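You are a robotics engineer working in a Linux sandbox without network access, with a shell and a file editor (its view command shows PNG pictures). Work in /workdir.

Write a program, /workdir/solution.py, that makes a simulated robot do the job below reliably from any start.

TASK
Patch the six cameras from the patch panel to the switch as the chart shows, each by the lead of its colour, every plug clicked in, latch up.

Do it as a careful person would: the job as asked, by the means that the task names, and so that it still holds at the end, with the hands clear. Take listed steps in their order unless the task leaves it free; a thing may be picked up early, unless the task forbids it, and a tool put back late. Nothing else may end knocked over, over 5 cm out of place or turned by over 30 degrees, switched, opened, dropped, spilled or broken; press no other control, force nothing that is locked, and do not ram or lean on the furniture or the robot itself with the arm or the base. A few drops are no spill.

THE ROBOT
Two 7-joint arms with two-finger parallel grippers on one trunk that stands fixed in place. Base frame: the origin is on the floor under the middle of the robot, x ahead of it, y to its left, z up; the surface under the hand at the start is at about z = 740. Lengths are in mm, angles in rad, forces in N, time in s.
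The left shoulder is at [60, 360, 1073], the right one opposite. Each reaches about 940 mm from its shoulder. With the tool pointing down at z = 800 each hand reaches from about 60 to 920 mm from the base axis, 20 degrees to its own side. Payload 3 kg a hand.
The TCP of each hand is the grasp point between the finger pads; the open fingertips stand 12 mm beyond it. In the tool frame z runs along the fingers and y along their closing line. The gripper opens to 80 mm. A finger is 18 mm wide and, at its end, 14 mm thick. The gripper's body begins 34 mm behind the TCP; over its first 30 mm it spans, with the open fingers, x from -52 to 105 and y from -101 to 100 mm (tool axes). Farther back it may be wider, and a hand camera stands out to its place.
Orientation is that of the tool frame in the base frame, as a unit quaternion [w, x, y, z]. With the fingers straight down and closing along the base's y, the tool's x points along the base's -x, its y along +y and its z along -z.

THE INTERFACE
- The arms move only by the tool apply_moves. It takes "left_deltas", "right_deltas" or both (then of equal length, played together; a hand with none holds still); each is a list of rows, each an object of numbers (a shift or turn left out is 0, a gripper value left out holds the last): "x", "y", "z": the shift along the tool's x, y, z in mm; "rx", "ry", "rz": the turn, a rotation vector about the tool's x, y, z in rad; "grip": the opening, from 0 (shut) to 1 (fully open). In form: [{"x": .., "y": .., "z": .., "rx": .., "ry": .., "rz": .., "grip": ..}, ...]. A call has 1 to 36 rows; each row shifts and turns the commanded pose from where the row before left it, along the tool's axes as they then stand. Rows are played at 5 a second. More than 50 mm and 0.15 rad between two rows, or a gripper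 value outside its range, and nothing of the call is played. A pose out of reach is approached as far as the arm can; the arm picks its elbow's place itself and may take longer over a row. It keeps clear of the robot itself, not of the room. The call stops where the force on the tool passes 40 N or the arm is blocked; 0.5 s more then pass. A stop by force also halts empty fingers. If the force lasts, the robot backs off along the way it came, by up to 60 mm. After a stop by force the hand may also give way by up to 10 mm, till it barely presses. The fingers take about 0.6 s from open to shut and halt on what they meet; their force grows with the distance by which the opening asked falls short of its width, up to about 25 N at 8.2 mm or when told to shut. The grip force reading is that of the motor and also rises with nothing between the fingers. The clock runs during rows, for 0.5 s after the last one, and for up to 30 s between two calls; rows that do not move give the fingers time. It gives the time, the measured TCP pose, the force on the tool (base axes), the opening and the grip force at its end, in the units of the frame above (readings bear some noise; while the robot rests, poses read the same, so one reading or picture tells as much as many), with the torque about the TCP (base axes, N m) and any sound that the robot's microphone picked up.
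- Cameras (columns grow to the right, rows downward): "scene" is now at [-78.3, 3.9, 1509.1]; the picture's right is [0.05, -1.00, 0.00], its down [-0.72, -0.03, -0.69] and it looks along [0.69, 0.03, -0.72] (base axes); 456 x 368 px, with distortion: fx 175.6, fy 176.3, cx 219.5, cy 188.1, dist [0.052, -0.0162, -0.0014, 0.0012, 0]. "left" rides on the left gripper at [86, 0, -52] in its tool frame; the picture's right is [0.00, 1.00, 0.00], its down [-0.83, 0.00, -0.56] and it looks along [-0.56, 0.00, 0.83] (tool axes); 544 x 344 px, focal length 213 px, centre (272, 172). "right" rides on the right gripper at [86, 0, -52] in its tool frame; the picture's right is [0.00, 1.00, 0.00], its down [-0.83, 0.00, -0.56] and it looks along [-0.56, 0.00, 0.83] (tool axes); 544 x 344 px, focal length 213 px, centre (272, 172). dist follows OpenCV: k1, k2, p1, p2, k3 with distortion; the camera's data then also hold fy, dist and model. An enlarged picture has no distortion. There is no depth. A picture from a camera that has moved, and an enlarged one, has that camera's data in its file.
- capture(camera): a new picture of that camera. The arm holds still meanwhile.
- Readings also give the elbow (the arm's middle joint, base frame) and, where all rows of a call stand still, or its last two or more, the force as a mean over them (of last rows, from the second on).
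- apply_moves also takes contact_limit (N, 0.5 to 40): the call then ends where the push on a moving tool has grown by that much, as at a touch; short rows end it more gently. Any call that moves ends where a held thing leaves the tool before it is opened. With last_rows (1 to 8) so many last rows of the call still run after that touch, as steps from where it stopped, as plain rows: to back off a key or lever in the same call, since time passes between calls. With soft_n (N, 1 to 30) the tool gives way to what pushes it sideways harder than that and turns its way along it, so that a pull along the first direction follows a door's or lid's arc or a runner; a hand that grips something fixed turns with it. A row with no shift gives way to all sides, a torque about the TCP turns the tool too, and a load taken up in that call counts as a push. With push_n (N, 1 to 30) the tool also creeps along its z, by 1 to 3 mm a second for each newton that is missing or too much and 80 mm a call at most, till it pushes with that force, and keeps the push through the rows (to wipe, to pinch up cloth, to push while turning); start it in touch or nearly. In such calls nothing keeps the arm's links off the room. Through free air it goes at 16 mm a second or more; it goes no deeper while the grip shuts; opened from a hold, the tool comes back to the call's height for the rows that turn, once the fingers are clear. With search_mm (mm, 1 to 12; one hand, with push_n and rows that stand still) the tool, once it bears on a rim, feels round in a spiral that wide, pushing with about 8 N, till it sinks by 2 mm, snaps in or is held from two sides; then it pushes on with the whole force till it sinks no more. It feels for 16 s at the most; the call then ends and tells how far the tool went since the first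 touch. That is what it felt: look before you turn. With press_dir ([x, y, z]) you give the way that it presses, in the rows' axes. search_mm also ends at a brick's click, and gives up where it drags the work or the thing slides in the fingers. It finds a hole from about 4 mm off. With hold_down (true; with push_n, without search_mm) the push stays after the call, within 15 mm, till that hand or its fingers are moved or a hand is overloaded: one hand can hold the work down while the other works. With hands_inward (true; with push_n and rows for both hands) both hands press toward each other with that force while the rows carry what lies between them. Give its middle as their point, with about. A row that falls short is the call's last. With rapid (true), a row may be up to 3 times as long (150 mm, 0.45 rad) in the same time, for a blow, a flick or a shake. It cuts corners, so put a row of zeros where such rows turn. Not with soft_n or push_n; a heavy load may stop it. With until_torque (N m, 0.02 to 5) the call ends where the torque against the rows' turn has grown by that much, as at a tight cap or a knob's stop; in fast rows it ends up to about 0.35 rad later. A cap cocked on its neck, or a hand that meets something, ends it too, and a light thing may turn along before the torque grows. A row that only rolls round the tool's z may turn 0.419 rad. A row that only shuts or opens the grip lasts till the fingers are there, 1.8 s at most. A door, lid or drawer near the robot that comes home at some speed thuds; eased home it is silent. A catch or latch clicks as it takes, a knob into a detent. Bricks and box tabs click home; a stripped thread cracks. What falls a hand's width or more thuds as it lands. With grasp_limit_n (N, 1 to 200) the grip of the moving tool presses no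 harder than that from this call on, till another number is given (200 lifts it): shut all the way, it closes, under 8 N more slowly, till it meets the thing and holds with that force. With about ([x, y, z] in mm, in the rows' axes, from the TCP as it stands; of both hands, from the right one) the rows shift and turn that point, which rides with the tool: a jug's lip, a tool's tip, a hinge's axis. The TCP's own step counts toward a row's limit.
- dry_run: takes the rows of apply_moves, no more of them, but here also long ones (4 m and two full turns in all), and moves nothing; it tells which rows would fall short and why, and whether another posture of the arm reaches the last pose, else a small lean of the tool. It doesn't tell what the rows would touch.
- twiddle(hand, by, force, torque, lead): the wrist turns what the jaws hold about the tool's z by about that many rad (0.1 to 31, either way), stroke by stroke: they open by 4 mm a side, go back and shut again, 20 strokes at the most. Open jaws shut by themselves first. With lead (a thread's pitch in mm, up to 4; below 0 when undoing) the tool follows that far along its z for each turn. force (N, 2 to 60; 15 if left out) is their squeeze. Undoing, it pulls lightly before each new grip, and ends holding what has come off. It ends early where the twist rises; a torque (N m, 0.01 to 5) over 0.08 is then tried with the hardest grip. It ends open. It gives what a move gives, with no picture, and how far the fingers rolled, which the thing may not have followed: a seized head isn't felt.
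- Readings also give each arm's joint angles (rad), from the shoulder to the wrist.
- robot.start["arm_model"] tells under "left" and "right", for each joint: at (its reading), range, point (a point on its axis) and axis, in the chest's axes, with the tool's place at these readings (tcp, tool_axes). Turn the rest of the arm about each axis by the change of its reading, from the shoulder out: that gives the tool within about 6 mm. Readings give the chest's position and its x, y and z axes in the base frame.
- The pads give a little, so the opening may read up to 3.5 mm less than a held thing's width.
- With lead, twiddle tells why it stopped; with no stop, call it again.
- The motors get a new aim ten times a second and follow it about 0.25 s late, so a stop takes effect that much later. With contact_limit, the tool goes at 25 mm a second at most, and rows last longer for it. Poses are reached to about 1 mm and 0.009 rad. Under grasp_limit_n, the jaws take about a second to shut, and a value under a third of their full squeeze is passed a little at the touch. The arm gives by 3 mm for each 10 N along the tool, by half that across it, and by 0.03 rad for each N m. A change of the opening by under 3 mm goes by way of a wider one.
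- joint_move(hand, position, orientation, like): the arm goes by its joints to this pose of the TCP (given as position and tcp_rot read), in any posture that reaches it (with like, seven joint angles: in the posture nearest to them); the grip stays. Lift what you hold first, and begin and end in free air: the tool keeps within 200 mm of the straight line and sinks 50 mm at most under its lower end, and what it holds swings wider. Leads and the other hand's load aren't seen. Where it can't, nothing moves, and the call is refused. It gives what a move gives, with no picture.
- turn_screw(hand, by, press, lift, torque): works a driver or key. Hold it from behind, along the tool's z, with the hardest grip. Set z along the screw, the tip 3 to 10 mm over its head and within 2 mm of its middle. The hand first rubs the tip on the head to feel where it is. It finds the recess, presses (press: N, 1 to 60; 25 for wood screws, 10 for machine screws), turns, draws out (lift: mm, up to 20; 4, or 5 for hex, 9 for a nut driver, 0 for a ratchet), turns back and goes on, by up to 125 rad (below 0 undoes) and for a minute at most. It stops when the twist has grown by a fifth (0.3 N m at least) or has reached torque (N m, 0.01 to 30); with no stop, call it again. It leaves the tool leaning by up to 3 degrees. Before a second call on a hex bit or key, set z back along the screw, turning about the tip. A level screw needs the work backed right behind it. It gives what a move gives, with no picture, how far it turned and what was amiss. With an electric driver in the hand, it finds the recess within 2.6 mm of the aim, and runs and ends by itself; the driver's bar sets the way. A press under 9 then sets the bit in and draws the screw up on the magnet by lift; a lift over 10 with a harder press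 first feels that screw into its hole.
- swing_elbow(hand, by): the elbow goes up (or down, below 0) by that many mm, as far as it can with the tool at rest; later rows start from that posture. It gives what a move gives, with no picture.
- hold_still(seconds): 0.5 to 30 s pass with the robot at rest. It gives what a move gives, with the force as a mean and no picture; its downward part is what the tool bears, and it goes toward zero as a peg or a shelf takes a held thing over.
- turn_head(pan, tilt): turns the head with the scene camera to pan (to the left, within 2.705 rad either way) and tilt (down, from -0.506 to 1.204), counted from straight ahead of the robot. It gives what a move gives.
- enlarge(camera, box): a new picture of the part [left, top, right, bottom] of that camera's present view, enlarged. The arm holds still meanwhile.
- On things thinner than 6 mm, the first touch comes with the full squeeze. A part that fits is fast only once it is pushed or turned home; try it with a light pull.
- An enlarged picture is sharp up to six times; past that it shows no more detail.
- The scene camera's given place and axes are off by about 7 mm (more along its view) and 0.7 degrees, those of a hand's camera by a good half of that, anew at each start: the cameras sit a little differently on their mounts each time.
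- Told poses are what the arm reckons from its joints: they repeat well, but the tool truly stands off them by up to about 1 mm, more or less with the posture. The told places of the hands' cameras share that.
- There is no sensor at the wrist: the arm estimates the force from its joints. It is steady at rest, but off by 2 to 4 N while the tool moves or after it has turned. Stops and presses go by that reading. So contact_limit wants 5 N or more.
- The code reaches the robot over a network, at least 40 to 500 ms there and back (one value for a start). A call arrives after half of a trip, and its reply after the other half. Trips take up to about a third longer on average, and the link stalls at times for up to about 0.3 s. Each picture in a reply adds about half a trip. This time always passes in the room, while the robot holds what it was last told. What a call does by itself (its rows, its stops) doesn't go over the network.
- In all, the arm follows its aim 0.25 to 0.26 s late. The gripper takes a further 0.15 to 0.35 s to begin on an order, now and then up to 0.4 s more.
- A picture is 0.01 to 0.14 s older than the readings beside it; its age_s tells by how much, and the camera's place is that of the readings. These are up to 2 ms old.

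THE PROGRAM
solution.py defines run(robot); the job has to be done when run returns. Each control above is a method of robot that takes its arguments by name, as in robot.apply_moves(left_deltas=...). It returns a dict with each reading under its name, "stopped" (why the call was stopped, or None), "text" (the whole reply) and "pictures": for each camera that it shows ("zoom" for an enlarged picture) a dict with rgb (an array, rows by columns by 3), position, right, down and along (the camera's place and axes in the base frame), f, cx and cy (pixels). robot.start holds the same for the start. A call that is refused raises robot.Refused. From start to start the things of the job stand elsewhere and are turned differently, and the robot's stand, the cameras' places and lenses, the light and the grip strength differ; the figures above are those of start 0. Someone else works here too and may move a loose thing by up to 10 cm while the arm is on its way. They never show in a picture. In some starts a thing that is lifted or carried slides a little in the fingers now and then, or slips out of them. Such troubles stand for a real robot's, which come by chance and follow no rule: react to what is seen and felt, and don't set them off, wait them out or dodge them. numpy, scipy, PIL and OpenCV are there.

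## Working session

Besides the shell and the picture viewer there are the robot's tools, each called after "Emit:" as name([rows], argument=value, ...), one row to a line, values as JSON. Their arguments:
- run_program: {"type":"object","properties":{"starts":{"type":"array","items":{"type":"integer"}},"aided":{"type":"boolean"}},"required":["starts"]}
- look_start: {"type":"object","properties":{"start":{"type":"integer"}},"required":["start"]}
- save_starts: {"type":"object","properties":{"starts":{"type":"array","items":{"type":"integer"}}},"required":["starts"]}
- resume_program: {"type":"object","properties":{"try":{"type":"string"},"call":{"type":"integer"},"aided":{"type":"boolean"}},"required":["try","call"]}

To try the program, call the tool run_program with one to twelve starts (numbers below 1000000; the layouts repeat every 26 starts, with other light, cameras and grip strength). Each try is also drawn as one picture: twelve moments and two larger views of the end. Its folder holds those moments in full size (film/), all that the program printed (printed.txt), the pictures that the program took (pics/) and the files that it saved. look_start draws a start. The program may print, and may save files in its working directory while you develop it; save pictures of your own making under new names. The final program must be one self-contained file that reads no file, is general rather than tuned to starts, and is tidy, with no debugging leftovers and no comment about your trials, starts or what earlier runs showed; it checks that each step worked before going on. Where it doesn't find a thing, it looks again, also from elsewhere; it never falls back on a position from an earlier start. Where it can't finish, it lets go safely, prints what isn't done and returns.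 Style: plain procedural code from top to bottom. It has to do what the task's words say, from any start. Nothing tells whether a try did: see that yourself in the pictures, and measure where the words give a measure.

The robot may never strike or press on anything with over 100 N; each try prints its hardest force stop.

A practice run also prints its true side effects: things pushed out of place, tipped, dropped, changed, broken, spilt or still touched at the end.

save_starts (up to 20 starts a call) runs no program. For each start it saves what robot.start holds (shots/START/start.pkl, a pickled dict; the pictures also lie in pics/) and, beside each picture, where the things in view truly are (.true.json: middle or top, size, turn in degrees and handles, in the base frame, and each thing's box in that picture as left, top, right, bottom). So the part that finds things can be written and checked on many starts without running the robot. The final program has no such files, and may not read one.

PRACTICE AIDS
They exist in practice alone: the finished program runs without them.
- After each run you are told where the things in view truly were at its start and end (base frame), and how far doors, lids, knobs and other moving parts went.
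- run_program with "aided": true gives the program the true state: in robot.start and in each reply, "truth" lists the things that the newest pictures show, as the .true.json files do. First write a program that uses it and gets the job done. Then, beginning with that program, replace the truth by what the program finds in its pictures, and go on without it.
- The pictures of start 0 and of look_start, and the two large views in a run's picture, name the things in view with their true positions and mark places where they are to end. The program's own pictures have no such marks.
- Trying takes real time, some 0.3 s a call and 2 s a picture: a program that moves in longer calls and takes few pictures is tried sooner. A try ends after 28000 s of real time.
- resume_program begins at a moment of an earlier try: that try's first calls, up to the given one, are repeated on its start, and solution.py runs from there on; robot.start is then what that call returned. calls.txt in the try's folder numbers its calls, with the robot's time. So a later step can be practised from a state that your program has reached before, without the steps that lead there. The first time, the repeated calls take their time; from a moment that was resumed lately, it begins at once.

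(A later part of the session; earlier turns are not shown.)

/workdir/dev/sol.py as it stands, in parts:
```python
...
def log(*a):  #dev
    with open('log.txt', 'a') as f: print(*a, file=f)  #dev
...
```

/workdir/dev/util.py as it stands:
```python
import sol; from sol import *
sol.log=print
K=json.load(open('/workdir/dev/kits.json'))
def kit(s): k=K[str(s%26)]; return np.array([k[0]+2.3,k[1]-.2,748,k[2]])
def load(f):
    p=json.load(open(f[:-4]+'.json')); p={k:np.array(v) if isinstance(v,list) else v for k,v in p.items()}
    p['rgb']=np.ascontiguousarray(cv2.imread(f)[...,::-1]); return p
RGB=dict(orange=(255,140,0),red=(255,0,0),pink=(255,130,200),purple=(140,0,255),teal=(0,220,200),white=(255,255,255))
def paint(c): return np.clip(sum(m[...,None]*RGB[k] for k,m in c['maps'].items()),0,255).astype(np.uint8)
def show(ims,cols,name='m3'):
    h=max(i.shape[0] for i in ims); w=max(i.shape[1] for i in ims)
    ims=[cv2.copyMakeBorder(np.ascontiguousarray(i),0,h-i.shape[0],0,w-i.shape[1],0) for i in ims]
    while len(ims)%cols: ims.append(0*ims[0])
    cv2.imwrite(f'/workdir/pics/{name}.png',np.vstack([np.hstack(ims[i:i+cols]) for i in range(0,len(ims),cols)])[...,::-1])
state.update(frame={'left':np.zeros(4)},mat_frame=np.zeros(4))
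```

Emit:
run_program(starts=[27,200,201,202,203,204,205,206,207,208,209,210])

```text
start 27: the program ran to its end; ended at 84 s after 43 calls; force stops 0; side effects: none; picture: runs/027_start27/film.png
truly, at the start (base frame, mm): orange patch lead middle [597.0, -109.0, 751.0]; first orange patch plug middle [577.0, 32.0, 753.0], turned -1.0 degrees; second orange patch plug middle [619.0, 32.0, 753.0], turned -1.0 degrees; purple patch lead middle [530.0, 278.0, 751.0]; first purple patch plug middle [508.0, 136.0, 753.0], turned 179.0 degrees; second purple patch plug middle [550.0, 136.0, 753.0], turned 179.0 degrees; red patch lead middle [667.0, -110.0, 751.0]; first red patch plug middle [647.0, 32.0, 753.0], turned -1.0 degrees; second red patch plug middle [689.0, 31.0, 753.0], turned -1.0 degrees; white patch lead middle [600.0, 277.0, 751.0]; first white patch plug middle [578.0, 136.0, 753.0], turned 179.0 degrees; second white patch plug middle [620.0, 135.0, 753.0], turned 179.0 degrees; pink patch lead middle [670.0, 276.0, 751.0]; first pink patch plug middle [648.0, 135.0, 753.0], turned 179.0 degrees; second pink patch plug middle [690.0, 135.0, 753.0], turned 179.0 degrees; teal patch lead middle [527.0, -109.0, 751.0]
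truly, at the end (base frame, mm): orange patch lead middle [597.0, -109.0, 751.0]; first orange patch plug middle [577.0, 32.0, 753.0], turned -1.0 degrees; second orange patch plug middle [619.0, 32.0, 753.0], turned -1.0 degrees; purple patch lead middle [530.0, 278.0, 751.0]; first purple patch plug middle [508.0, 136.0, 753.0], turned 179.0 degrees; second purple patch plug middle [550.0, 136.0, 753.0], turned 179.0 degrees; red patch lead middle [667.0, -110.0, 751.0]; first red patch plug middle [647.0, 32.0, 753.0], turned -1.0 degrees; second red patch plug middle [689.0, 31.0, 753.0], turned -1.0 degrees; white patch lead middle [600.0, 277.0, 751.0]; first white patch plug middle [578.0, 136.0, 753.0], turned 179.0 degrees; second white patch plug middle [620.0, 135.0, 753.0], turned 179.0 degrees; pink patch lead middle [670.0, 276.0, 751.0]; first pink patch plug middle [648.0, 135.0, 753.0], turned 179.0 degrees; second pink patch plug middle [690.0, 135.0, 753.0], turned 179.0 degrees; teal patch lead middle [527.0, -109.0, 751.0]

start 200: the program ran to its end; ended at 75 s after 43 calls; force stops 0; side effects: none; picture: runs/027_start200/film.png
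truly, at the start (base frame, mm): orange patch lead middle [594.0, -215.0, 751.0]; first orange patch plug middle [577.0, -72.0, 753.0], turned -2.0 degrees; second orange patch plug middle [619.0, -74.0, 753.0], turned -2.0 degrees; purple patch lead middle [536.0, 174.0, 751.0]; first purple patch plug middle [511.0, 33.0, 753.0], turned 178.0 degrees; second purple patch plug middle [553.0, 32.0, 753.0], turned 178.0 degrees; red patch lead middle [664.0, -217.0, 751.0]; first red patch plug middle [647.0, -75.0, 753.0], turned -2.0 degrees; second red patch plug middle [689.0, -76.0, 753.0], turned -2.0 degrees; white patch lead middle [606.0, 172.0, 751.0]; first white patch plug middle [581.0, 31.0, 753.0], turned 178.0 degrees; second white patch plug middle [623.0, 30.0, 753.0], turned 178.0 degrees; pink patch lead middle [676.0, 169.0, 751.0]; first pink patch plug middle [650.0, 29.0, 753.0], turned 178.0 degrees; second pink patch plug middle [692.0, 27.0, 753.0], turned 178.0 degrees; teal patch lead middle [524.0, -212.0, 751.0]
truly, at the end (base frame, mm): orange patch lead middle [594.0, -215.0, 751.0]; first orange patch plug middle [577.0, -72.0, 753.0], turned -2.0 degrees; second orange patch plug middle [619.0, -74.0, 753.0], turned -2.0 degrees; purple patch lead middle [536.0, 174.0, 751.0]; first purple patch plug middle [511.0, 33.0, 753.0], turned 178.0 degrees; second purple patch plug middle [553.0, 32.0, 753.0], turned 178.0 degrees; red patch lead middle [664.0, -217.0, 751.0]; first red patch plug middle [647.0, -75.0, 753.0], turned -2.0 degrees; second red patch plug middle [689.0, -76.0, 753.0], turned -2.0 degrees; white patch lead middle [606.0, 172.0, 751.0]; first white patch plug middle [581.0, 31.0, 753.0], turned 178.0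 degrees; second white patch plug middle [623.0, 30.0, 753.0], turned 178.0 degrees; pink patch lead middle [676.0, 169.0, 751.0]; first pink patch plug middle [650.0, 29.0, 753.0], turned 178.0 degrees; second pink patch plug middle [692.0, 27.0, 753.0], turned 178.0 degrees; teal patch lead middle [524.0, -212.0, 751.0]

start 201: the program ran to its end; ended at 72 s after 43 calls; force stops 0; side effects: none; picture: runs/027_start201/film.png
truly, at the start (base frame, mm): orange patch lead middle [639.0, -177.0, 751.0]; first orange patch plug middle [620.0, -35.0, 753.0], turned -1.0 degrees; second orange patch plug middle [662.0, -36.0, 753.0], turned -1.0 degrees; purple patch lead middle [575.0, 211.0, 751.0]; first purple patch plug middle [552.0, 69.0, 753.0], turned 179.0 degrees; second purple patch plug middle [594.0, 69.0, 753.0], turned 179.0 degrees; red patch lead middle [709.0, -178.0, 751.0]; first red patch plug middle [690.0, -36.0, 753.0], turned -1.0 degrees; second red patch plug middle [732.0, -37.0, 753.0], turned -1.0 degrees; white patch lead middle [645.0, 209.0, 751.0]; first white patch plug middle [622.0, 68.0, 753.0], turned 179.0 degrees; second white patch plug middle [664.0, 68.0, 753.0], turned 179.0 degrees; pink patch lead middle [715.0, 208.0, 751.0]; first pink patch plug middle [692.0, 67.0, 753.0], turned 179.0 degrees; second pink patch plug middle [734.0, 67.0, 753.0], turned 179.0 degrees; teal patch lead middle [569.0, -176.0, 751.0]
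truly, at the end (base frame, mm): orange patch lead middle [639.0, -177.0, 751.0]; first orange patch plug middle [620.0, -35.0, 753.0], turned -1.0 degrees; second orange patch plug middle [662.0, -36.0, 753.0], turned -1.0 degrees; purple patch lead middle [575.0, 211.0, 751.0]; first purple patch plug middle [552.0, 69.0, 753.0], turned 179.0 degrees; second purple patch plug middle [594.0, 69.0, 753.0], turned 179.0 degrees; red patch lead middle [709.0, -178.0, 751.0]; first red patch plug middle [690.0, -36.0, 753.0], turned -1.0 degrees; second red patch plug middle [732.0, -37.0, 753.0], turned -1.0 degrees; white patch lead middle [645.0, 209.0, 751.0]; first white patch plug middle [622.0, 68.0, 753.0], turned 179.0 degrees; second white patch plug middle [664.0, 68.0, 753.0], turned 179.0 degrees; pink patch lead middle [715.0, 208.0, 751.0]; first pink patch plug middle [692.0, 67.0, 753.0], turned 179.0 degrees; second pink patch plug middle [734.0, 67.0, 753.0], turned 179.0 degrees; teal patch lead middle [569.0, -176.0, 751.0]

start 202: the program ran to its end; ended at 81 s after 43 calls; force stops 0; side effects: none; picture: runs/027_start202/film.png
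truly, at the start (base frame, mm): orange patch lead middle [584.0, -223.0, 751.0]; first orange patch plug middle [569.0, -81.0, 753.0], turned -2.0 degrees; second orange patch plug middle [611.0, -83.0, 753.0], turned -2.0 degrees; purple patch lead middle [530.0, 166.0, 751.0]; first purple patch plug middle [503.0, 25.0, 753.0], turned 178.0 degrees; second purple patch plug middle [545.0, 23.0, 753.0], turned 178.0 degrees; red patch lead middle [654.0, -226.0, 751.0]; first red patch plug middle [639.0, -84.0, 753.0], turned -2.0 degrees; second red patch plug middle [681.0, -86.0, 753.0], turned -2.0 degrees; white patch lead middle [600.0, 163.0, 751.0]; first white patch plug middle [573.0, 22.0, 753.0], turned 178.0 degrees; second white patch plug middle [615.0, 21.0, 753.0], turned 178.0 degrees; pink patch lead middle [670.0, 160.0, 751.0]; first pink patch plug middle [643.0, 19.0, 753.0], turned 178.0 degrees; second pink patch plug middle [685.0, 18.0, 753.0], turned 178.0 degrees; teal patch lead middle [514.0, -220.0, 751.0]
truly, at the end (base frame, mm): orange patch lead middle [584.0, -223.0, 751.0]; first orange patch plug middle [569.0, -81.0, 753.0], turned -2.0 degrees; second orange patch plug middle [611.0, -83.0, 753.0], turned -2.0 degrees; purple patch lead middle [530.0, 166.0, 751.0]; first purple patch plug middle [503.0, 25.0, 753.0], turned 178.0 degrees; second purple patch plug middle [545.0, 23.0, 753.0], turned 178.0 degrees; red patch lead middle [654.0, -226.0, 751.0]; first red patch plug middle [639.0, -84.0, 753.0], turned -2.0 degrees; second red patch plug middle [681.0, -86.0, 753.0], turned -2.0 degrees; white patch lead middle [600.0, 163.0, 751.0]; first white patch plug middle [573.0, 22.0, 753.0], turned 178.0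 degrees; second white patch plug middle [615.0, 21.0, 753.0], turned 178.0 degrees; pink patch lead middle [670.0, 160.0, 751.0]; first pink patch plug middle [643.0, 19.0, 753.0], turned 178.0 degrees; second pink patch plug middle [685.0, 18.0, 753.0], turned 178.0 degrees; teal patch lead middle [514.0, -220.0, 751.0]

start 203: the program ran to its end; ended at 82 s after 43 calls; force stops 0; side effects: none; picture: runs/027_start203/film.png
truly, at the start (base frame, mm): orange patch lead middle [595.0, -326.0, 751.0]; first orange patch plug middle [572.0, -185.0, 753.0], turned 1.0 degrees; second orange patch plug middle [614.0, -184.0, 753.0], turned 1.0 degrees; purple patch lead middle [518.0, 59.0, 751.0]; first purple patch plug middle [500.0, -83.0, 753.0], turned -179.0 degrees; second purple patch plug middle [542.0, -82.0, 753.0], turned -179.0 degrees; red patch lead middle [665.0, -325.0, 751.0]; first red patch plug middle [642.0, -184.0, 753.0], turned 1.0 degrees; second red patch plug middle [684.0, -183.0, 753.0], turned 1.0 degrees; white patch lead middle [589.0, 60.0, 751.0]; first white patch plug middle [570.0, -81.0, 753.0], turned -179.0 degrees; second white patch plug middle [612.0, -81.0, 753.0], turned -179.0 degrees; pink patch lead middle [659.0, 62.0, 751.0]; first pink patch plug middle [640.0, -80.0, 753.0], turned -179.0 degrees; second pink patch plug middle [682.0, -79.0, 753.0], turned -179.0 degrees; teal patch lead middle [525.0, -327.0, 751.0]
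truly, at the end (base frame, mm): orange patch lead middle [595.0, -326.0, 751.0]; first orange patch plug middle [572.0, -185.0, 753.0], turned 1.0 degrees; second orange patch plug middle [614.0, -184.0, 753.0], turned 1.0 degrees; purple patch lead middle [518.0, 59.0, 751.0]; first purple patch plug middle [500.0, -83.0, 753.0], turned -179.0 degrees; second purple patch plug middle [542.0, -82.0, 753.0], turned -179.0 degrees; red patch lead middle [665.0, -325.0, 751.0]; first red patch plug middle [642.0, -184.0, 753.0], turned 1.0 degrees; second red patch plug middle [684.0, -183.0, 753.0], turned 1.0 degrees; white patch lead middle [589.0, 60.0, 751.0]; first white patch plug middle [570.0, -81.0, 753.0], turned -179.0 degrees; second white patch plug middle [612.0, -81.0, 753.0], turned -179.0 degrees; pink patch lead middle [659.0, 62.0, 751.0]; first pink patch plug middle [640.0, -80.0, 753.0], turned -179.0 degrees; second pink patch plug middle [682.0, -79.0, 753.0], turned -179.0 degrees; teal patch lead middle [525.0, -327.0, 751.0]

start 204: the program ran to its end; ended at 84 s after 43 calls; force stops 0; side effects: none; picture: runs/027_start204/film.png
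truly, at the start (base frame, mm): orange patch lead middle [587.0, -219.0, 751.0]; first orange patch plug middle [569.0, -77.0, 753.0], turned -1.0 degrees; second orange patch plug middle [611.0, -78.0, 753.0], turned -1.0 degrees; purple patch lead middle [526.0, 169.0, 751.0]; first purple patch plug middle [501.0, 28.0, 753.0], turned 179.0 degrees; second purple patch plug middle [544.0, 27.0, 753.0], turned 179.0 degrees; red patch lead middle [657.0, -221.0, 751.0]; first red patch plug middle [639.0, -79.0, 753.0], turned -1.0 degrees; second red patch plug middle [681.0, -80.0, 753.0], turned -1.0 degrees; white patch lead middle [596.0, 167.0, 751.0]; first white patch plug middle [571.0, 26.0, 753.0], turned 179.0 degrees; second white patch plug middle [613.0, 25.0, 753.0], turned 179.0 degrees; pink patch lead middle [666.0, 166.0, 751.0]; first pink patch plug middle [641.0, 25.0, 753.0], turned 179.0 degrees; second pink patch plug middle [683.0, 24.0, 753.0], turned 179.0 degrees; teal patch lead middle [517.0, -218.0, 751.0]
truly, at the end (base frame, mm): orange patch lead middle [587.0, -219.0, 751.0]; first orange patch plug middle [569.0, -77.0, 753.0], turned -1.0 degrees; second orange patch plug middle [611.0, -78.0, 753.0], turned -1.0 degrees; purple patch lead middle [526.0, 169.0, 751.0]; first purple patch plug middle [501.0, 28.0, 753.0], turned 179.0 degrees; second purple patch plug middle [544.0, 27.0, 753.0], turned 179.0 degrees; red patch lead middle [657.0, -221.0, 751.0]; first red patch plug middle [639.0, -79.0, 753.0], turned -1.0 degrees; second red patch plug middle [681.0, -80.0, 753.0], turned -1.0 degrees; white patch lead middle [596.0, 167.0, 751.0]; first white patch plug middle [571.0, 26.0, 753.0], turned 179.0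 degrees; second white patch plug middle [613.0, 25.0, 753.0], turned 179.0 degrees; pink patch lead middle [666.0, 166.0, 751.0]; first pink patch plug middle [641.0, 25.0, 753.0], turned 179.0 degrees; second pink patch plug middle [683.0, 24.0, 753.0], turned 179.0 degrees; teal patch lead middle [517.0, -218.0, 751.0]

start 205: the program ran to its end; ended at 77 s after 43 calls; force stops 0; side effects: none; picture: runs/027_start205/film.png
truly, at the start (base frame, mm): orange patch lead middle [605.0, -174.0, 751.0]; first orange patch plug middle [581.0, -33.0, 753.0], turned 1.0 degrees; second orange patch plug middle [623.0, -32.0, 753.0], turned 1.0 degrees; purple patch lead middle [528.0, 211.0, 751.0]; first purple patch plug middle [509.0, 69.0, 753.0], turned -179.0 degrees; second purple patch plug middle [551.0, 70.0, 753.0], turned -179.0 degrees; red patch lead middle [675.0, -173.0, 751.0]; first red patch plug middle [651.0, -32.0, 753.0], turned 1.0 degrees; second red patch plug middle [693.0, -31.0, 753.0], turned 1.0 degrees; white patch lead middle [598.0, 212.0, 751.0]; first white patch plug middle [579.0, 70.0, 753.0], turned -179.0 degrees; second white patch plug middle [621.0, 71.0, 753.0], turned -179.0 degrees; pink patch lead middle [668.0, 213.0, 751.0]; first pink patch plug middle [649.0, 72.0, 753.0], turned -179.0 degrees; second pink patch plug middle [691.0, 72.0, 753.0], turned -179.0 degrees; teal patch lead middle [535.0, -175.0, 751.0]
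truly, at the end (base frame, mm): orange patch lead middle [605.0, -174.0, 751.0]; first orange patch plug middle [581.0, -33.0, 753.0], turned 1.0 degrees; second orange patch plug middle [623.0, -32.0, 753.0], turned 1.0 degrees; purple patch lead middle [528.0, 211.0, 751.0]; first purple patch plug middle [509.0, 69.0, 753.0], turned -179.0 degrees; second purple patch plug middle [551.0, 70.0, 753.0], turned -179.0 degrees; red patch lead middle [675.0, -173.0, 751.0]; first red patch plug middle [651.0, -32.0, 753.0], turned 1.0 degrees; second red patch plug middle [693.0, -31.0, 753.0], turned 1.0 degrees; white patch lead middle [598.0, 212.0, 751.0]; first white patch plug middle [579.0, 70.0, 753.0], turned -179.0 degrees; second white patch plug middle [621.0, 71.0, 753.0], turned -179.0 degrees; pink patch lead middle [668.0, 213.0, 751.0]; first pink patch plug middle [649.0, 72.0, 753.0], turned -179.0 degrees; second pink patch plug middle [691.0, 72.0, 753.0], turned -179.0 degrees; teal patch lead middle [535.0, -175.0, 751.0]

start 206: the program ran to its end; ended at 77 s after 43 calls; force stops 0; side effects: none; picture: runs/027_start206/film.png
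truly, at the start (base frame, mm): orange patch lead middle [591.0, -268.0, 751.0]; first orange patch plug middle [575.0, -126.0, 753.0], turned -2.0 degrees; second orange patch plug middle [617.0, -127.0, 753.0], turned -2.0 degrees; purple patch lead middle [535.0, 121.0, 751.0]; first purple patch plug middle [509.0, -20.0, 753.0], turned 178.0 degrees; second purple patch plug middle [551.0, -21.0, 753.0], turned 178.0 degrees; red patch lead middle [661.0, -270.0, 751.0]; first red patch plug middle [645.0, -128.0, 753.0], turned -2.0 degrees; second red patch plug middle [687.0, -130.0, 753.0], turned -2.0 degrees; white patch lead middle [605.0, 118.0, 751.0]; first white patch plug middle [579.0, -22.0, 753.0], turned 178.0 degrees; second white patch plug middle [621.0, -24.0, 753.0], turned 178.0 degrees; pink patch lead middle [675.0, 116.0, 751.0]; first pink patch plug middle [648.0, -25.0, 753.0], turned 178.0 degrees; second pink patch plug middle [690.0, -26.0, 753.0], turned 178.0 degrees; teal patch lead middle [521.0, -265.0, 751.0]
truly, at the end (base frame, mm): orange patch lead middle [591.0, -268.0, 751.0]; first orange patch plug middle [575.0, -126.0, 753.0], turned -2.0 degrees; second orange patch plug middle [617.0, -127.0, 753.0], turned -2.0 degrees; purple patch lead middle [535.0, 121.0, 751.0]; first purple patch plug middle [509.0, -20.0, 753.0], turned 178.0 degrees; second purple patch plug middle [551.0, -21.0, 753.0], turned 178.0 degrees; red patch lead middle [661.0, -270.0, 751.0]; first red patch plug middle [645.0, -128.0, 753.0], turned -2.0 degrees; second red patch plug middle [687.0, -130.0, 753.0], turned -2.0 degrees; white patch lead middle [605.0, 118.0, 751.0]; first white patch plug middle [579.0, -22.0, 753.0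], turned 178.0 degrees; second white patch plug middle [621.0, -24.0, 753.0], turned 178.0 degrees; pink patch lead middle [675.0, 116.0, 751.0]; first pink patch plug middle [648.0, -25.0, 753.0], turned 178.0 degrees; second pink patch plug middle [690.0, -26.0, 753.0], turned 178.0 degrees; teal patch lead middle [521.0, -265.0, 751.0]

start 207: the program ran to its end; ended at 95 s after 43 calls; force stops 0; side effects: none; picture: runs/027_start207/film.png
truly, at the start (base frame, mm): orange patch lead middle [588.0, -211.0, 751.0]; first orange patch plug middle [570.0, -70.0, 753.0], turned -1.0 degrees; second orange patch plug middle [612.0, -71.0, 753.0], turned -1.0 degrees; purple patch lead middle [526.0, 176.0, 751.0]; first purple patch plug middle [502.0, 35.0, 753.0], turned 179.0 degrees; second purple patch plug middle [544.0, 34.0, 753.0], turned 179.0 degrees; red patch lead middle [657.0, -213.0, 751.0]; first red patch plug middle [640.0, -71.0, 753.0], turned -1.0 degrees; second red patch plug middle [682.0, -72.0, 753.0], turned -1.0 degrees; white patch lead middle [596.0, 175.0, 751.0]; first white patch plug middle [572.0, 34.0, 753.0], turned 179.0 degrees; second white patch plug middle [614.0, 33.0, 753.0], turned 179.0 degrees; pink patch lead middle [666.0, 173.0, 751.0]; first pink patch plug middle [642.0, 32.0, 753.0], turned 179.0 degrees; second pink patch plug middle [684.0, 31.0, 753.0], turned 179.0 degrees; teal patch lead middle [517.0, -210.0, 751.0]
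truly, at the end (base frame, mm): orange patch lead middle [588.0, -211.0, 751.0]; first orange patch plug middle [570.0, -70.0, 753.0], turned -1.0 degrees; second orange patch plug middle [612.0, -71.0, 753.0], turned -1.0 degrees; purple patch lead middle [526.0, 176.0, 751.0]; first purple patch plug middle [502.0, 35.0, 753.0], turned 179.0 degrees; second purple patch plug middle [544.0, 34.0, 753.0], turned 179.0 degrees; red patch lead middle [657.0, -213.0, 751.0]; first red patch plug middle [640.0, -71.0, 753.0], turned -1.0 degrees; second red patch plug middle [682.0, -72.0, 753.0], turned -1.0 degrees; white patch lead middle [596.0, 175.0, 751.0]; first white patch plug middle [572.0, 34.0, 753.0], turned 179.0 degrees; second white patch plug middle [614.0, 33.0, 753.0], turned 179.0 degrees; pink patch lead middle [666.0, 173.0, 751.0]; first pink patch plug middle [642.0, 32.0, 753.0], turned 179.0 degrees; second pink patch plug middle [684.0, 31.0, 753.0], turned 179.0 degrees; teal patch lead middle [517.0, -210.0, 751.0]

start 208: the program ran to its end; ended at 92 s after 43 calls; force stops 0; side effects: none; picture: runs/027_start208/film.png
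truly, at the start (base frame, mm): orange patch lead middle [589.0, -218.0, 751.0]; first orange patch plug middle [568.0, -76.0, 753.0], turned 0.0 degrees; second orange patch plug middle [610.0, -76.0, 753.0], turned 0.0 degrees; purple patch lead middle [520.0, 169.0, 751.0]; first purple patch plug middle [499.0, 27.0, 753.0], turned 180.0 degrees; second purple patch plug middle [541.0, 27.0, 753.0], turned 180.0 degrees; red patch lead middle [659.0, -218.0, 751.0]; first red patch plug middle [638.0, -77.0, 753.0], turned 0.0 degrees; second red patch plug middle [680.0, -77.0, 753.0], turned 0.0 degrees; white patch lead middle [590.0, 168.0, 751.0]; first white patch plug middle [569.0, 27.0, 753.0], turned 180.0 degrees; second white patch plug middle [611.0, 27.0, 753.0], turned 180.0 degrees; pink patch lead middle [660.0, 168.0, 751.0]; first pink patch plug middle [639.0, 27.0, 753.0], turned 180.0 degrees; second pink patch plug middle [681.0, 27.0, 753.0], turned 180.0 degrees; teal patch lead middle [519.0, -218.0, 751.0]
truly, at the end (base frame, mm): orange patch lead middle [589.0, -218.0, 751.0]; first orange patch plug middle [568.0, -76.0, 753.0], turned 0.0 degrees; second orange patch plug middle [610.0, -76.0, 753.0], turned 0.0 degrees; purple patch lead middle [520.0, 169.0, 751.0]; first purple patch plug middle [499.0, 27.0, 753.0], turned 180.0 degrees; second purple patch plug middle [541.0, 27.0, 753.0], turned 180.0 degrees; red patch lead middle [659.0, -218.0, 751.0]; first red patch plug middle [638.0, -77.0, 753.0], turned 0.0 degrees; second red patch plug middle [680.0, -77.0, 753.0], turned 0.0 degrees; white patch lead middle [590.0, 168.0, 751.0]; first white patch plug middle [569.0, 27.0, 753.0], turned 180.0 degrees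; second white patch plug middle [611.0, 27.0, 753.0], turned 180.0 degrees; pink patch lead middle [660.0, 168.0, 751.0]; first pink patch plug middle [639.0, 27.0, 753.0], turned 180.0 degrees; second pink patch plug middle [681.0, 27.0, 753.0], turned 180.0 degrees; teal patch lead middle [519.0, -218.0, 751.0]

start 209: the program ran to its end; ended at 74 s after 43 calls; force stops 0; side effects: none; picture: runs/027_start209/film.png
truly, at the start (base frame, mm): orange patch lead middle [597.0, -109.0, 751.0]; first orange patch plug middle [577.0, 32.0, 753.0], turned -1.0 degrees; second orange patch plug middle [619.0, 32.0, 753.0], turned -1.0 degrees; purple patch lead middle [530.0, 278.0, 751.0]; first purple patch plug middle [508.0, 136.0, 753.0], turned 179.0 degrees; second purple patch plug middle [550.0, 136.0, 753.0], turned 179.0 degrees; red patch lead middle [667.0, -110.0, 751.0]; first red patch plug middle [647.0, 32.0, 753.0], turned -1.0 degrees; second red patch plug middle [689.0, 31.0, 753.0], turned -1.0 degrees; white patch lead middle [600.0, 277.0, 751.0]; first white patch plug middle [578.0, 136.0, 753.0], turned 179.0 degrees; second white patch plug middle [620.0, 135.0, 753.0], turned 179.0 degrees; pink patch lead middle [670.0, 276.0, 751.0]; first pink patch plug middle [648.0, 135.0, 753.0], turned 179.0 degrees; second pink patch plug middle [690.0, 135.0, 753.0], turned 179.0 degrees; teal patch lead middle [527.0, -109.0, 751.0]
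truly, at the end (base frame, mm): orange patch lead middle [597.0, -109.0, 751.0]; first orange patch plug middle [577.0, 32.0, 753.0], turned -1.0 degrees; second orange patch plug middle [619.0, 32.0, 753.0], turned -1.0 degrees; purple patch lead middle [530.0, 278.0, 751.0]; first purple patch plug middle [508.0, 136.0, 753.0], turned 179.0 degrees; second purple patch plug middle [550.0, 136.0, 753.0], turned 179.0 degrees; red patch lead middle [667.0, -110.0, 751.0]; first red patch plug middle [647.0, 32.0, 753.0], turned -1.0 degrees; second red patch plug middle [689.0, 31.0, 753.0], turned -1.0 degrees; white patch lead middle [600.0, 277.0, 751.0]; first white patch plug middle [578.0, 136.0, 753.0], turned 179.0 degrees; second white patch plug middle [620.0, 135.0, 753.0], turned 179.0 degrees; pink patch lead middle [670.0, 276.0, 751.0]; first pink patch plug middle [648.0, 135.0, 753.0], turned 179.0 degrees; second pink patch plug middle [690.0, 135.0, 753.0], turned 179.0 degrees; teal patch lead middle [527.0, -109.0, 751.0]

start 210: the program ran to its end; ended at 73 s after 43 calls; force stops 0; side effects: none; picture: runs/027_start210/film.png
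truly, at the start (base frame, mm): orange patch lead middle [605.0, -177.0, 751.0]; first orange patch plug middle [579.0, -37.0, 753.0], turned 2.0 degrees; second orange patch plug middle [621.0, -35.0, 753.0], turned 2.0 degrees; purple patch lead middle [521.0, 206.0, 751.0]; first purple patch plug middle [505.0, 64.0, 753.0], turned -178.0 degrees; second purple patch plug middle [547.0, 66.0, 753.0], turned -178.0 degrees; red patch lead middle [675.0, -175.0, 751.0]; first red patch plug middle [649.0, -34.0, 753.0], turned 2.0 degrees; second red patch plug middle [691.0, -32.0, 753.0], turned 2.0 degrees; white patch lead middle [591.0, 209.0, 751.0]; first white patch plug middle [575.0, 67.0, 753.0], turned -178.0 degrees; second white patch plug middle [617.0, 68.0, 753.0], turned -178.0 degrees; pink patch lead middle [661.0, 211.0, 751.0]; first pink patch plug middle [645.0, 69.0, 753.0], turned -178.0 degrees; second pink patch plug middle [687.0, 71.0, 753.0], turned -178.0 degrees; teal patch lead middle [535.0, -180.0, 751.0]
truly, at the end (base frame, mm): orange patch lead middle [605.0, -177.0, 751.0]; first orange patch plug middle [579.0, -37.0, 753.0], turned 2.0 degrees; second orange patch plug middle [621.0, -35.0, 753.0], turned 2.0 degrees; purple patch lead middle [521.0, 206.0, 751.0]; first purple patch plug middle [505.0, 64.0, 753.0], turned -178.0 degrees; second purple patch plug middle [547.0, 66.0, 753.0], turned -178.0 degrees; red patch lead middle [675.0, -175.0, 751.0]; first red patch plug middle [649.0, -34.0, 753.0], turned 2.0 degrees; second red patch plug middle [691.0, -32.0, 753.0], turned 2.0 degrees; white patch lead middle [591.0, 209.0, 751.0]; first white patch plug middle [575.0, 67.0, 753.0], turned -178.0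 degrees; second white patch plug middle [617.0, 68.0, 753.0], turned -178.0 degrees; pink patch lead middle [661.0, 211.0, 751.0]; first pink patch plug middle [645.0, 69.0, 753.0], turned -178.0 degrees; second pink patch plug middle [687.0, 71.0, 753.0], turned -178.0 degrees; teal patch lead middle [535.0, -180.0, 751.0]
```

```bash
cd /workdir/dev; for d in ../runs/027_*; do echo "$d $(grep -h '^cabinet' $d/log.txt | cut -c1-13) $(grep -h 'chart fits' $d/log.txt | tr -s ' ') $(grep -h FOLLOW $d/log.txt | tail -1)"; done; grep -h "^{" ../runs/027_*/log.txt | sort | uniq -c; python3 - <<'E'
import glob,re
own={'left':['purple','white','pink'],'right':['teal','orange','red']}
for d in sorted(glob.glob('/workdir/runs/027_*')):
    out=[]
    for l in open(d+'/log.txt'):
        if l.startswith('SURVEY'):
            _,h,c=l.split()[:3]
            if c in own[h]: out.append(c[:3]+':'+','.join(s[2:] for s in re.findall(r'\d\.\d\d',l)))
    print(d[-8:],*out)
E
```

```text
../runs/027_start200 cabinet 0.81  chart fits [99 99 99 98 99 99] [75 78 95 65 75 95] [100 100 100 100 100 99] [90 91 85 97 92 86] [ 9 3 14 3 3 26]   FOLLOW [0.3 0.  0.  0. ] 0.99
../runs/027_start201 cabinet 0.63  chart fits [ 99 99 99 100 99 99] [74 77 95 63 73 95] [100 100 100 99 99 99] [90 91 84 96 91 86] [10 3 15 2 3 28]   FOLLOW [-0.2 -0.4  0.   0.1] 0.99
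../runs/027_start202 cabinet 0.84  chart fits [99 99 99 99 99 99] [75 78 95 65 75 95] [ 99 100 100 100 100 99] [89 91 85 97 92 86] [11 3 14 3 4 27]   FOLLOW [ 0.   0.2  0.  -0.1] 0.98
../runs/027_start203 cabinet 0.58  chart fits [ 99 99 99 100 99 100] [75 79 95 65 74 95] [100 100 100 100 100 100] [90 91 84 97 93 86] [11 2 17 2 4 28]   FOLLOW [0.5 0.2 0.  0. ] 0.97
../runs/027_start204 cabinet 0.59  chart fits [99 99 99 99 99 99] [75 78 95 64 75 95] [ 99 99 100 99 99 99] [90 90 85 96 91 86] [ 9 3 15 3 5 28]   FOLLOW [ 0.  -0.1  0.   0.1] 0.98
../runs/027_start205 cabinet 0.56  chart fits [99 99 99 99 99 99] [75 79 96 65 75 95] [100 100 100 99 99 100] [90 91 84 96 92 86] [ 8 2 14 3 4 27]   FOLLOW [ 0.2  0.1  0.  -0.1] 0.98
../runs/027_start206 cabinet 0.73  chart fits [ 99 100 100 100 100 99] [75 78 96 64 75 95] [100 100 100 100 100 100] [90 91 84 97 92 86] [10 2 15 3 4 27]   FOLLOW [ 0.   0.1  0.  -0.1] 0.98
../runs/027_start207 cabinet 0.72  chart fits [99 99 99 99 99 99] [76 79 96 65 75 95] [100 100 100 100 100 100] [89 91 85 97 92 86] [ 7 2 13 3 4 29]   FOLLOW [-0.3  0.1  0.  -0.1] 0.96
../runs/027_start208 cabinet 0.8 [ chart fits [ 99 99 99 100 100 99] [76 79 96 66 75 95] [100 100 100 100 100 99] [90 91 85 97 92 86] [10 3 15 3 4 28]   FOLLOW [-0.3 -0.1  0.   0.1] 0.98
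../runs/027_start209 cabinet 0.85  chart fits [99 99 99 99 99 99] [77 79 96 67 75 95] [100 100 100 100 100 100] [90 91 84 97 92 86] [ 6 2 11 3 3 28]   FOLLOW [0.  0.  0.  0.1] 0.99
../runs/027_start210 cabinet 0.77  chart fits [99 99 99 99 99 99] [75 79 95 66 74 94] [100 99 100 99 99 100] [90 91 84 96 91 86] [10 3 15 3 4 29]   FOLLOW [0.  0.  0.  0.1] 0.98
../runs/027_start27 cabinet 0.56  chart fits [ 99 99 99 100 99 99] [73 77 94 63 73 94] [100 100 100 99 99 100] [89 90 84 96 91 86] [11 2 15 2 4 26]   FOLLOW [-0.5 -0.2  0.   0. ] 0.99
     12 {'orange': [0, 7], 'purple': [1, 9], 'red': [2, 6], 'white': [3, 11], 'pink': [4, 8], 'teal': [5, 12]}
start200 ora:70,69,47,41,41 red:68,66,43,42,41 tea:71,69,42,40,39 pin:74,71,45,42,41 pur:62,61,40,39,36 whi:56,54,39,31,30
start201 ora:67,66,44,40,39 red:67,65,43,39,38 tea:67,66,41,39,39 pin:75,72,44,41,41 pur:63,61,40,34,34 whi:53,50,38,31
start202 ora:70,70,44,40,40 red:69,66,46,40,40 tea:68,66,39,38,38 pin:75,72,44,42,41 pur:67,63,42,38,38 whi:57,55,38,30
start203 ora:71,68,47,40,40 red:69,65,45,41,41 tea:69,67,41,39,38 pin:72,70,44,42,41 pur:66,64,41,37,36 whi:56,52,40,37,30
start204 ora:67,67,44,40,38 red:67,65,43,40,38 tea:67,66,41,38,37 pin:74,74,45,42,42 pur:67,64,43,39,39 whi:56,54,39,31,31
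start205 ora:68,67,44,39,38 red:66,65,44,40,38 tea:66,65,42,40,39 pin:76,75,45,42,42 pur:65,62,41,39,38 whi:56,52,39,32,32
start206 ora:65,65,46,40,38 red:66,63,45,41,39 tea:66,65,39,38,38 pin:72,72,44,42,42 pur:65,63,41,37,36 whi:55,52,38,31,31
start207 ora:69,68,46,39,39 red:67,66,45,41,39 tea:67,64,40,39,39 pin:75,73,44,42,42 pur:68,64,43,40,38 whi:55,52,38,32,31
start208 ora:69,69,46,41,40 red:68,64,45,42,40 tea:70,70,42,40,40 pin:73,71,44,42,42 pur:64,63,41,38,36 whi:56,53,39,31,31
start209 ora:69,69,46,42,40 red:70,67,46,41,40 tea:70,66,42,41,39 pin:75,71,45,42,42 pur:66,65,43,39,39 whi:57,54,39,32,32
start210 ora:68,68,43,40,39 red:67,64,44,38,38 tea:69,67,41,40,39 pin:76,74,45,42,42 pur:67,66,44,38,38 whi:58,54,40,32,31
_start27 ora:67,67,46,39,38 red:65,64,41,40,38 tea:68,66,40,39,39 pin:74,70,44,41,41 pur:58,58,40,37,34 whi:53,53,39,30
```

```bash
cd /workdir/dev; cat story.py sv.py | head -70; python3 story.py '026*' | cut -c1-1500
```

```text
import sys,re,glob
for d in sorted(glob.glob('/workdir/runs/%s'%sys.argv[1].replace('_','_start'))):
    out=[]
    for l in open(d+'/log.txt'):
        w=l.split()
        if l[:5]=='PATCH': out.append('| %s%s@%.0f'%(w[1][:2],l.split('[')[1].split(']')[0].replace(' ',''),float(w[-1])))
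        elif l[:5]=='SPREA': out.append('s'+w[1][:2])
        elif l[:5] in('CHECK','END ['): out.append('| '+w[0]+'@%.0f'%float(w[-1]))
        elif l.startswith('  inspected'):
            f=float(l.split('fit')[1].split()[0])
            if f<.45: out.append('fit%.0f'%(100*f))
        elif l.startswith('  cable') and '|' in ''.join(out): out.append('LAY')
        elif l.startswith('  FELT') and 'True' not in l: out.append('x')
        elif 'FAILED cable' in l: out.append('NOCABLE')
        elif 'FAILED to take' in l: out.append('NOTAKE')
        elif 'FAILED to plug' in l: out.append('NOPLUG(%s)'%w[6])
        elif 'CAUGHT' in l or 'INJECT' in l or 'UNWIND' in l: out.append(l.strip())
        elif 'FOLLOW' in l:
            v=[float(a) for a in re.findall(r'-?[\d.]+',l)]
            if max(map(abs,v[:4]))>1 or v[4]<.9: out.append('FOLLOW%s'%v)
        elif 'in jack' in l:
            v=[float(a) for a in re.findall(r'-?[\d.]+',l)]
            if v[1]<-3 or v[4]<.45: out.append('jack%d(%d,%.2f)'%(v[0],v[1],v[4]))
        elif 'hold None' in l: out.append('NOHOLD')
        elif 'thud' in l: out.append('thud')
        elif 'left the tool' in l and ' 64.' not in l: out.append('SLIP')
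        elif 'passed its limit' in l: out.append('FORCE')
        elif 'out of reach' in l: out.append('OOR')
        elif 'blocked' in l: out.append('BLOCKED')
    print(d[14:],' '.join(out)); print()
# sv.py cols scale run_start:k[,k..] ...   shows kept pictures (p suffix: painted map)
import sys,glob
sys.path.insert(0,'/workdir/dev')
from util import *
cols,sc=int(sys.argv[1]),float(sys.argv[2]); ims=[]
for a in sys.argv[3:]:
    r,ks=a.split(':'); d='/workdir/runs/'+r.replace('_','_start')
    if ks[0]=='S':
        fs=sorted(glob.glob(d+'/k*survey.pkl')); ks=','.join(f.split('/k')[-1].split('_')[0] for f in eval('fs[%s]'%ks[1:].replace(';',':')))
    for k in ks.split(','):
        f,=glob.glob(d+'/k%03d_*.pkl'%int(k.rstrip('p'))); t=pickle.load(open(f,'rb'))
        c=t[0][0] if isinstance(t[0],list) else t[0]
        for im in [c['rgb']]+([paint(with_maps(c,t[1]))] if 'p' in k else []):
            if 'survey' in f: im=sample(c,im,grid(0*X,-Y,-X,np.arange(-340,340,1.25),np.arange(-10,470,1.4)))
            im=cv2.resize(im,None,fx=sc,fy=sc,interpolation=cv2.INTER_AREA); cv2.putText(im,r+':'+k,(3,12),0,.45,(255,255,0),1); ims.append(im)
show(ims,cols)
026_start21 ste ste sor sor sor sre sre spu spu swh swh INJECT0 swh spi spi | pi4,8@515 | pi8@558 | re2,6@604 | re2@643 LAY | re2@685 INJECT6 NOPLUG(0.0) jack2(2,0.00) | re2@738 x | wh3,11@795 INJECT9 NOPLUG(0.0) jack3(2,0.05) | wh3,11@844 NOHOLD fit14 | wh3,11@861 NOHOLD | wh3,11@877 NOHOLD fit-22 | wh3,11@904 NOHOLD fit-0 | wh3,11@928 NOHOLD fit13 | wh3,11@955 NOHOLD fit0 | wh3,11@980 fit-7 | wh3,11@1008 | wh11@1073 NOHOLD fit8 | or0,7@1085 | or0@1134 LAY | or0@1175 | te5,12@1222 INJECT4 thud NOPLUG(0.0) jack12(-14,0.00) | te5,12@1279 | te5@1317 | pu1,9@1361 x NOPLUG(12.3) | pu1,9@1434 fit6 | pu1,9@1466 LAY | pu1,9@1516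 LAY | pu1,9@1547 | pu9@1587 | CHECK@1632 jack11(2,0.09) | wh11@1695 NOHOLD fit-7 | wh11@1712 NOHOLD fit11 | wh11@1740 fit14 | wh11@1764 fit0 | wh11@1792 NOHOLD fit-7 | wh11@1825 fit16 | wh11@1849 NOHOLD fit12 | wh11@1882 NOHOLD fit10 | wh11@1907 NOHOLD fit-6 | wh11@1933 NOHOLD fit31 LAY | CHECK@1991 jack11(2,0.08) | wh11@2051 LAY | wh11@2097 thud fit-8 | wh11@2116 fit17 | wh11@2138 fit18 | wh11@2158 NOHOLD fit-6 | wh11@2190 fit23 | wh11@2214 NOHOLD fit-5 | wh11@2245 fit24 | wh11@2272 fit-10 | wh11@2301 fit20 | CHECK@2328 jack11(2,0.08) | END@2405

026_start22 ste ste INJECT6 ste sor sor sor sre sre spu spu swh swh spi spi | pi4,8@473 | pi8@520 | re2,6@562 | re2@598 LAY | re2@636 | wh3,11@682 INJECT4 NOPLUG(0.0) jack3(2,0.06) | wh3,11@723 x CAUGHT | wh11@766 | or0,7@812 | or0@852 LAY | or0@890 INJECT9 NOPLUG(0.0) jack0(-14,0.16) | or0@945 NOHOLD fit28 LAY | or0@985 fit14 | or0@998 NOHOLD fit26 LAY | or0@1040 NOHOLD fit23 | or0@1071 fit6 | or0@1100 fit7 | or0@1125 fit8 | te5,12@1150 | te5@1194 | pu1,9@1241 | pu9@1279 INJECT8 NOPLUG(0.0) jack9(-14,0.00) | pu9@1336 NOHOLD LAY | pu9@1388 | CHECK@1433 jack0(-14,0.15) | or0@1490 fit6 | or0@1502 NOHOLD fit22 | or0@1530 fit13 | or0@1559 fit1 | or0@1584 fit2 | or0@1610 fit14 | or0@1636 fit8 | or0@1660 fit4 | or0@1688 NOHOLD fit20 | or0@1718 fit29 LAY FORCE | CHECK@1776 FOLLOW[2.0, -0.6, 0.0, 0.1, 0.97] jack0(2,0.02) | or0@1829 NOHOLD fit-15 | or0@1842 NOHOLD LAY NOCABLE | or0@1885 NOHOLD fit14 | or0@1904 NOHOLD fit-16 | or0@1916 NOHOLD LAY | or0@1976 LAY | or0@2012 LAY | or0@2049 LAY | or0@2089 LAY | or0@2126 LAY | CHECK@2164 FOLLOW[1.5, -0.6, 0.0, 0.2, 0.99] jack0(2,0.01) | END@2229

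026_start23 ste ste INJECT1 ste sor sor sor sre sre spu spu swh swh spi spi FOLLOW[-1.5, -0.6, 0.0, 0.2, 0.97] | pi4,8@510 INJECT6 NOPLUG(0.0) FOLLOW[-2.2, -1.2, 0.0, 0.4, 0.94] jack4(2,0.00) | pi4,8@561 NOHOLD LAY | pi4,8@591 | pi8@634 | re2,6@685 | re2@726 LAY | re2@765 | wh3,11@815 INJECT8 NOPLUG(0.0) FOLLOW[-2.2, 0.0, 0.0, 0.1, 0.84] jack3(2,0.04) | wh3,11@862 NOHOLD fit9 | wh3,11@876 NOHOLD LAY | wh3,11@918 LAY | wh3,11@951 fit39 | wh11@1011 LAY | wh11@1051 | or0,7@1101 INJECT2 NOPLUG(0.0) FOLLOW[2.3, -0.1, 0.0, 0.0, 0.93] jack7(2,0.03) | or0,7@1153 | or0@1193 LAY | or0@1234 | te5,12@1285 | te5@1335 | pu1,9@1383 | pu9@1428 | CHECK@1477 | END@1562

026_start24 ste ste sor sor sre sre spu spu swh INJECT5 FORCE swh swh spi spi | pi4,8@445 | pi8@491 | re2,6@535 | re2@582 LAY | re2@622 INJECT5 NOPLUG(0.0) jack2(2,0.00) | re2@671 INJECT5 NOPLUG(0.0) jack2(2,0.00) | re2@726 NOHOLD LAY | re2@780 | wh3,11@826 | wh11@866 | or0,7@909 | or0@951 LAY | or0@988 INJECT8 NOPLUG(0.0) jack0(2,0.03) | or0@1041 NOHOLD LAY | or0@1080 NOHOLD LAY | or0@1121 NOHOLD LAY | or0@1162 NOHOLD LAY | or0@1200 NOHOLD LAY | or0@1250 NOHOLD LAY | or0@1306 | te5,12@1362 | te5@1406 | pu1,9@1449 | pu9@1490 | CHECK@1534 | END@1606

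026_start25 ste ste sor INJECT3 sor sor sre sre spu spu swh swh swh spi spi | pi4,8@546 | pi8@598 INJECT0 NOPLUG(0.0) jack8(2,0.00) | pi8@655 | re2,6@718 | re2@760 LAY | re2@803 | wh3,11@855 INJECT1 NOPLUG(0.0) jack3(2,0.07) | wh3,11@904 LAY | wh3,11@938 LAY | wh3,11@971 | wh11@1013 | or0,7@1062 | or0@1110 LAY | or0@1154 | te5,12@1205 | te5@1257 INJECT9 NOPLUG(0.0) jack5(-14,0.15) | te5@1314 NOHOLD fit26 LAY | te5@1347 NOHOLD fit18 | te5@1366 NOHOLD fit1 | te5@1402 NOHOLD fit27 LAY | te5@1447 NOHOLD fit19 | te5@1466 NOHOLD fit35 | te5@1503 fit0 | te5@1536 NOHOLD fit1 | pu1,9@1569 | pu9@1616 | CHECK@1668 jack5(-14,0.15) | te5@1741 NOHOLD fit16 | te5@1757 NOHOLD fit1 | te5@1792 NOHOLD fit34 | te5@1824 fit3 | te5@1856 fit4 | te5@1887 NOHOLD fit2 | te5@1922 fit-1 | te5@1956 NOHOLD fit-0 | te5@1991 fit1 | te5@2024 NOHOLD fit8 | CHECK@2056 jack5(-14,0.15) | te5@2128 NOHOLD fit13 | te5@2144 NOHOLD fit8 | te5@2179 fit2 | te5@2208 NOHOLD fit34 | te5@2243 NOHOLD fit2 | te5@2280 fit3 | te5@2312 fit-1 | te5@2345 NOHOLD fit11 | te5@2379 fit-2 | te5@2408 NOHOLD fit-1 | CHECK@2443 jack5(-14,0.15) | END@2530

026_start27 
```

```bash
cd /workdir/dev; for s in 21:844 21:1073 22:945 22:985 25:1314 25:1347; do r=${s%:*}; t=${s#*:}; echo $s $(grep -A40 "PATCH.* t $t" ../runs/026_start$r/log.txt | grep kept | head -5 | awk '{print $2}'); done
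```

```text
21:844 k071_state k072_survey k073_inspect_white k074_state k075_survey
21:1073
22:945 k078_state k079_survey k080_survey k081_survey k082_inspect_orange
22:985
25:1314
25:1347 k098_state k099_survey k100_inspect_teal k101_state k102_survey
```

```bash
cd /workdir/dev; cat > kk.py <<'E'
import sys
for a in sys.argv[1:]:
    r,t=a.split(':'); on=0; out=[]
    for l in open('/workdir/runs/%s/log.txt'%r.replace('_','_start')):
        if l[:5] in('PATCH','CHECK','SPREA'): on=abs(float(l.split()[-1])-float(t))<1.1
        if on and 'kept' in l: out.append(l.split()[1])
    print(a,*out)
E
python3 kk.py 026_21:1073 026_21:1695 026_22:985 026_25:1314 026_24:1041 026_24:1080 026_24:1162; python3 sv.py 3 .9 026_21:72,73 026_22:79,82 026_25:99,100
```

```text
026_21:1073 k112_state k113_survey k114_inspect_white
026_21:1695 k173_state k174_survey k175_survey k176_inspect_white
026_22:985 k083_state k084_survey k085_inspect_orange
026_25:1314 k095_state k096_survey k097_inspect_teal
026_24:1041 k088_state k089_survey k090_survey k091_survey k092_inspect_orange
026_24:1080 k093_state k094_survey k095_survey k096_survey k097_inspect_orange
026_24:1162 k103_state k104_survey k105_survey k106_survey k107_inspect_orange
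```

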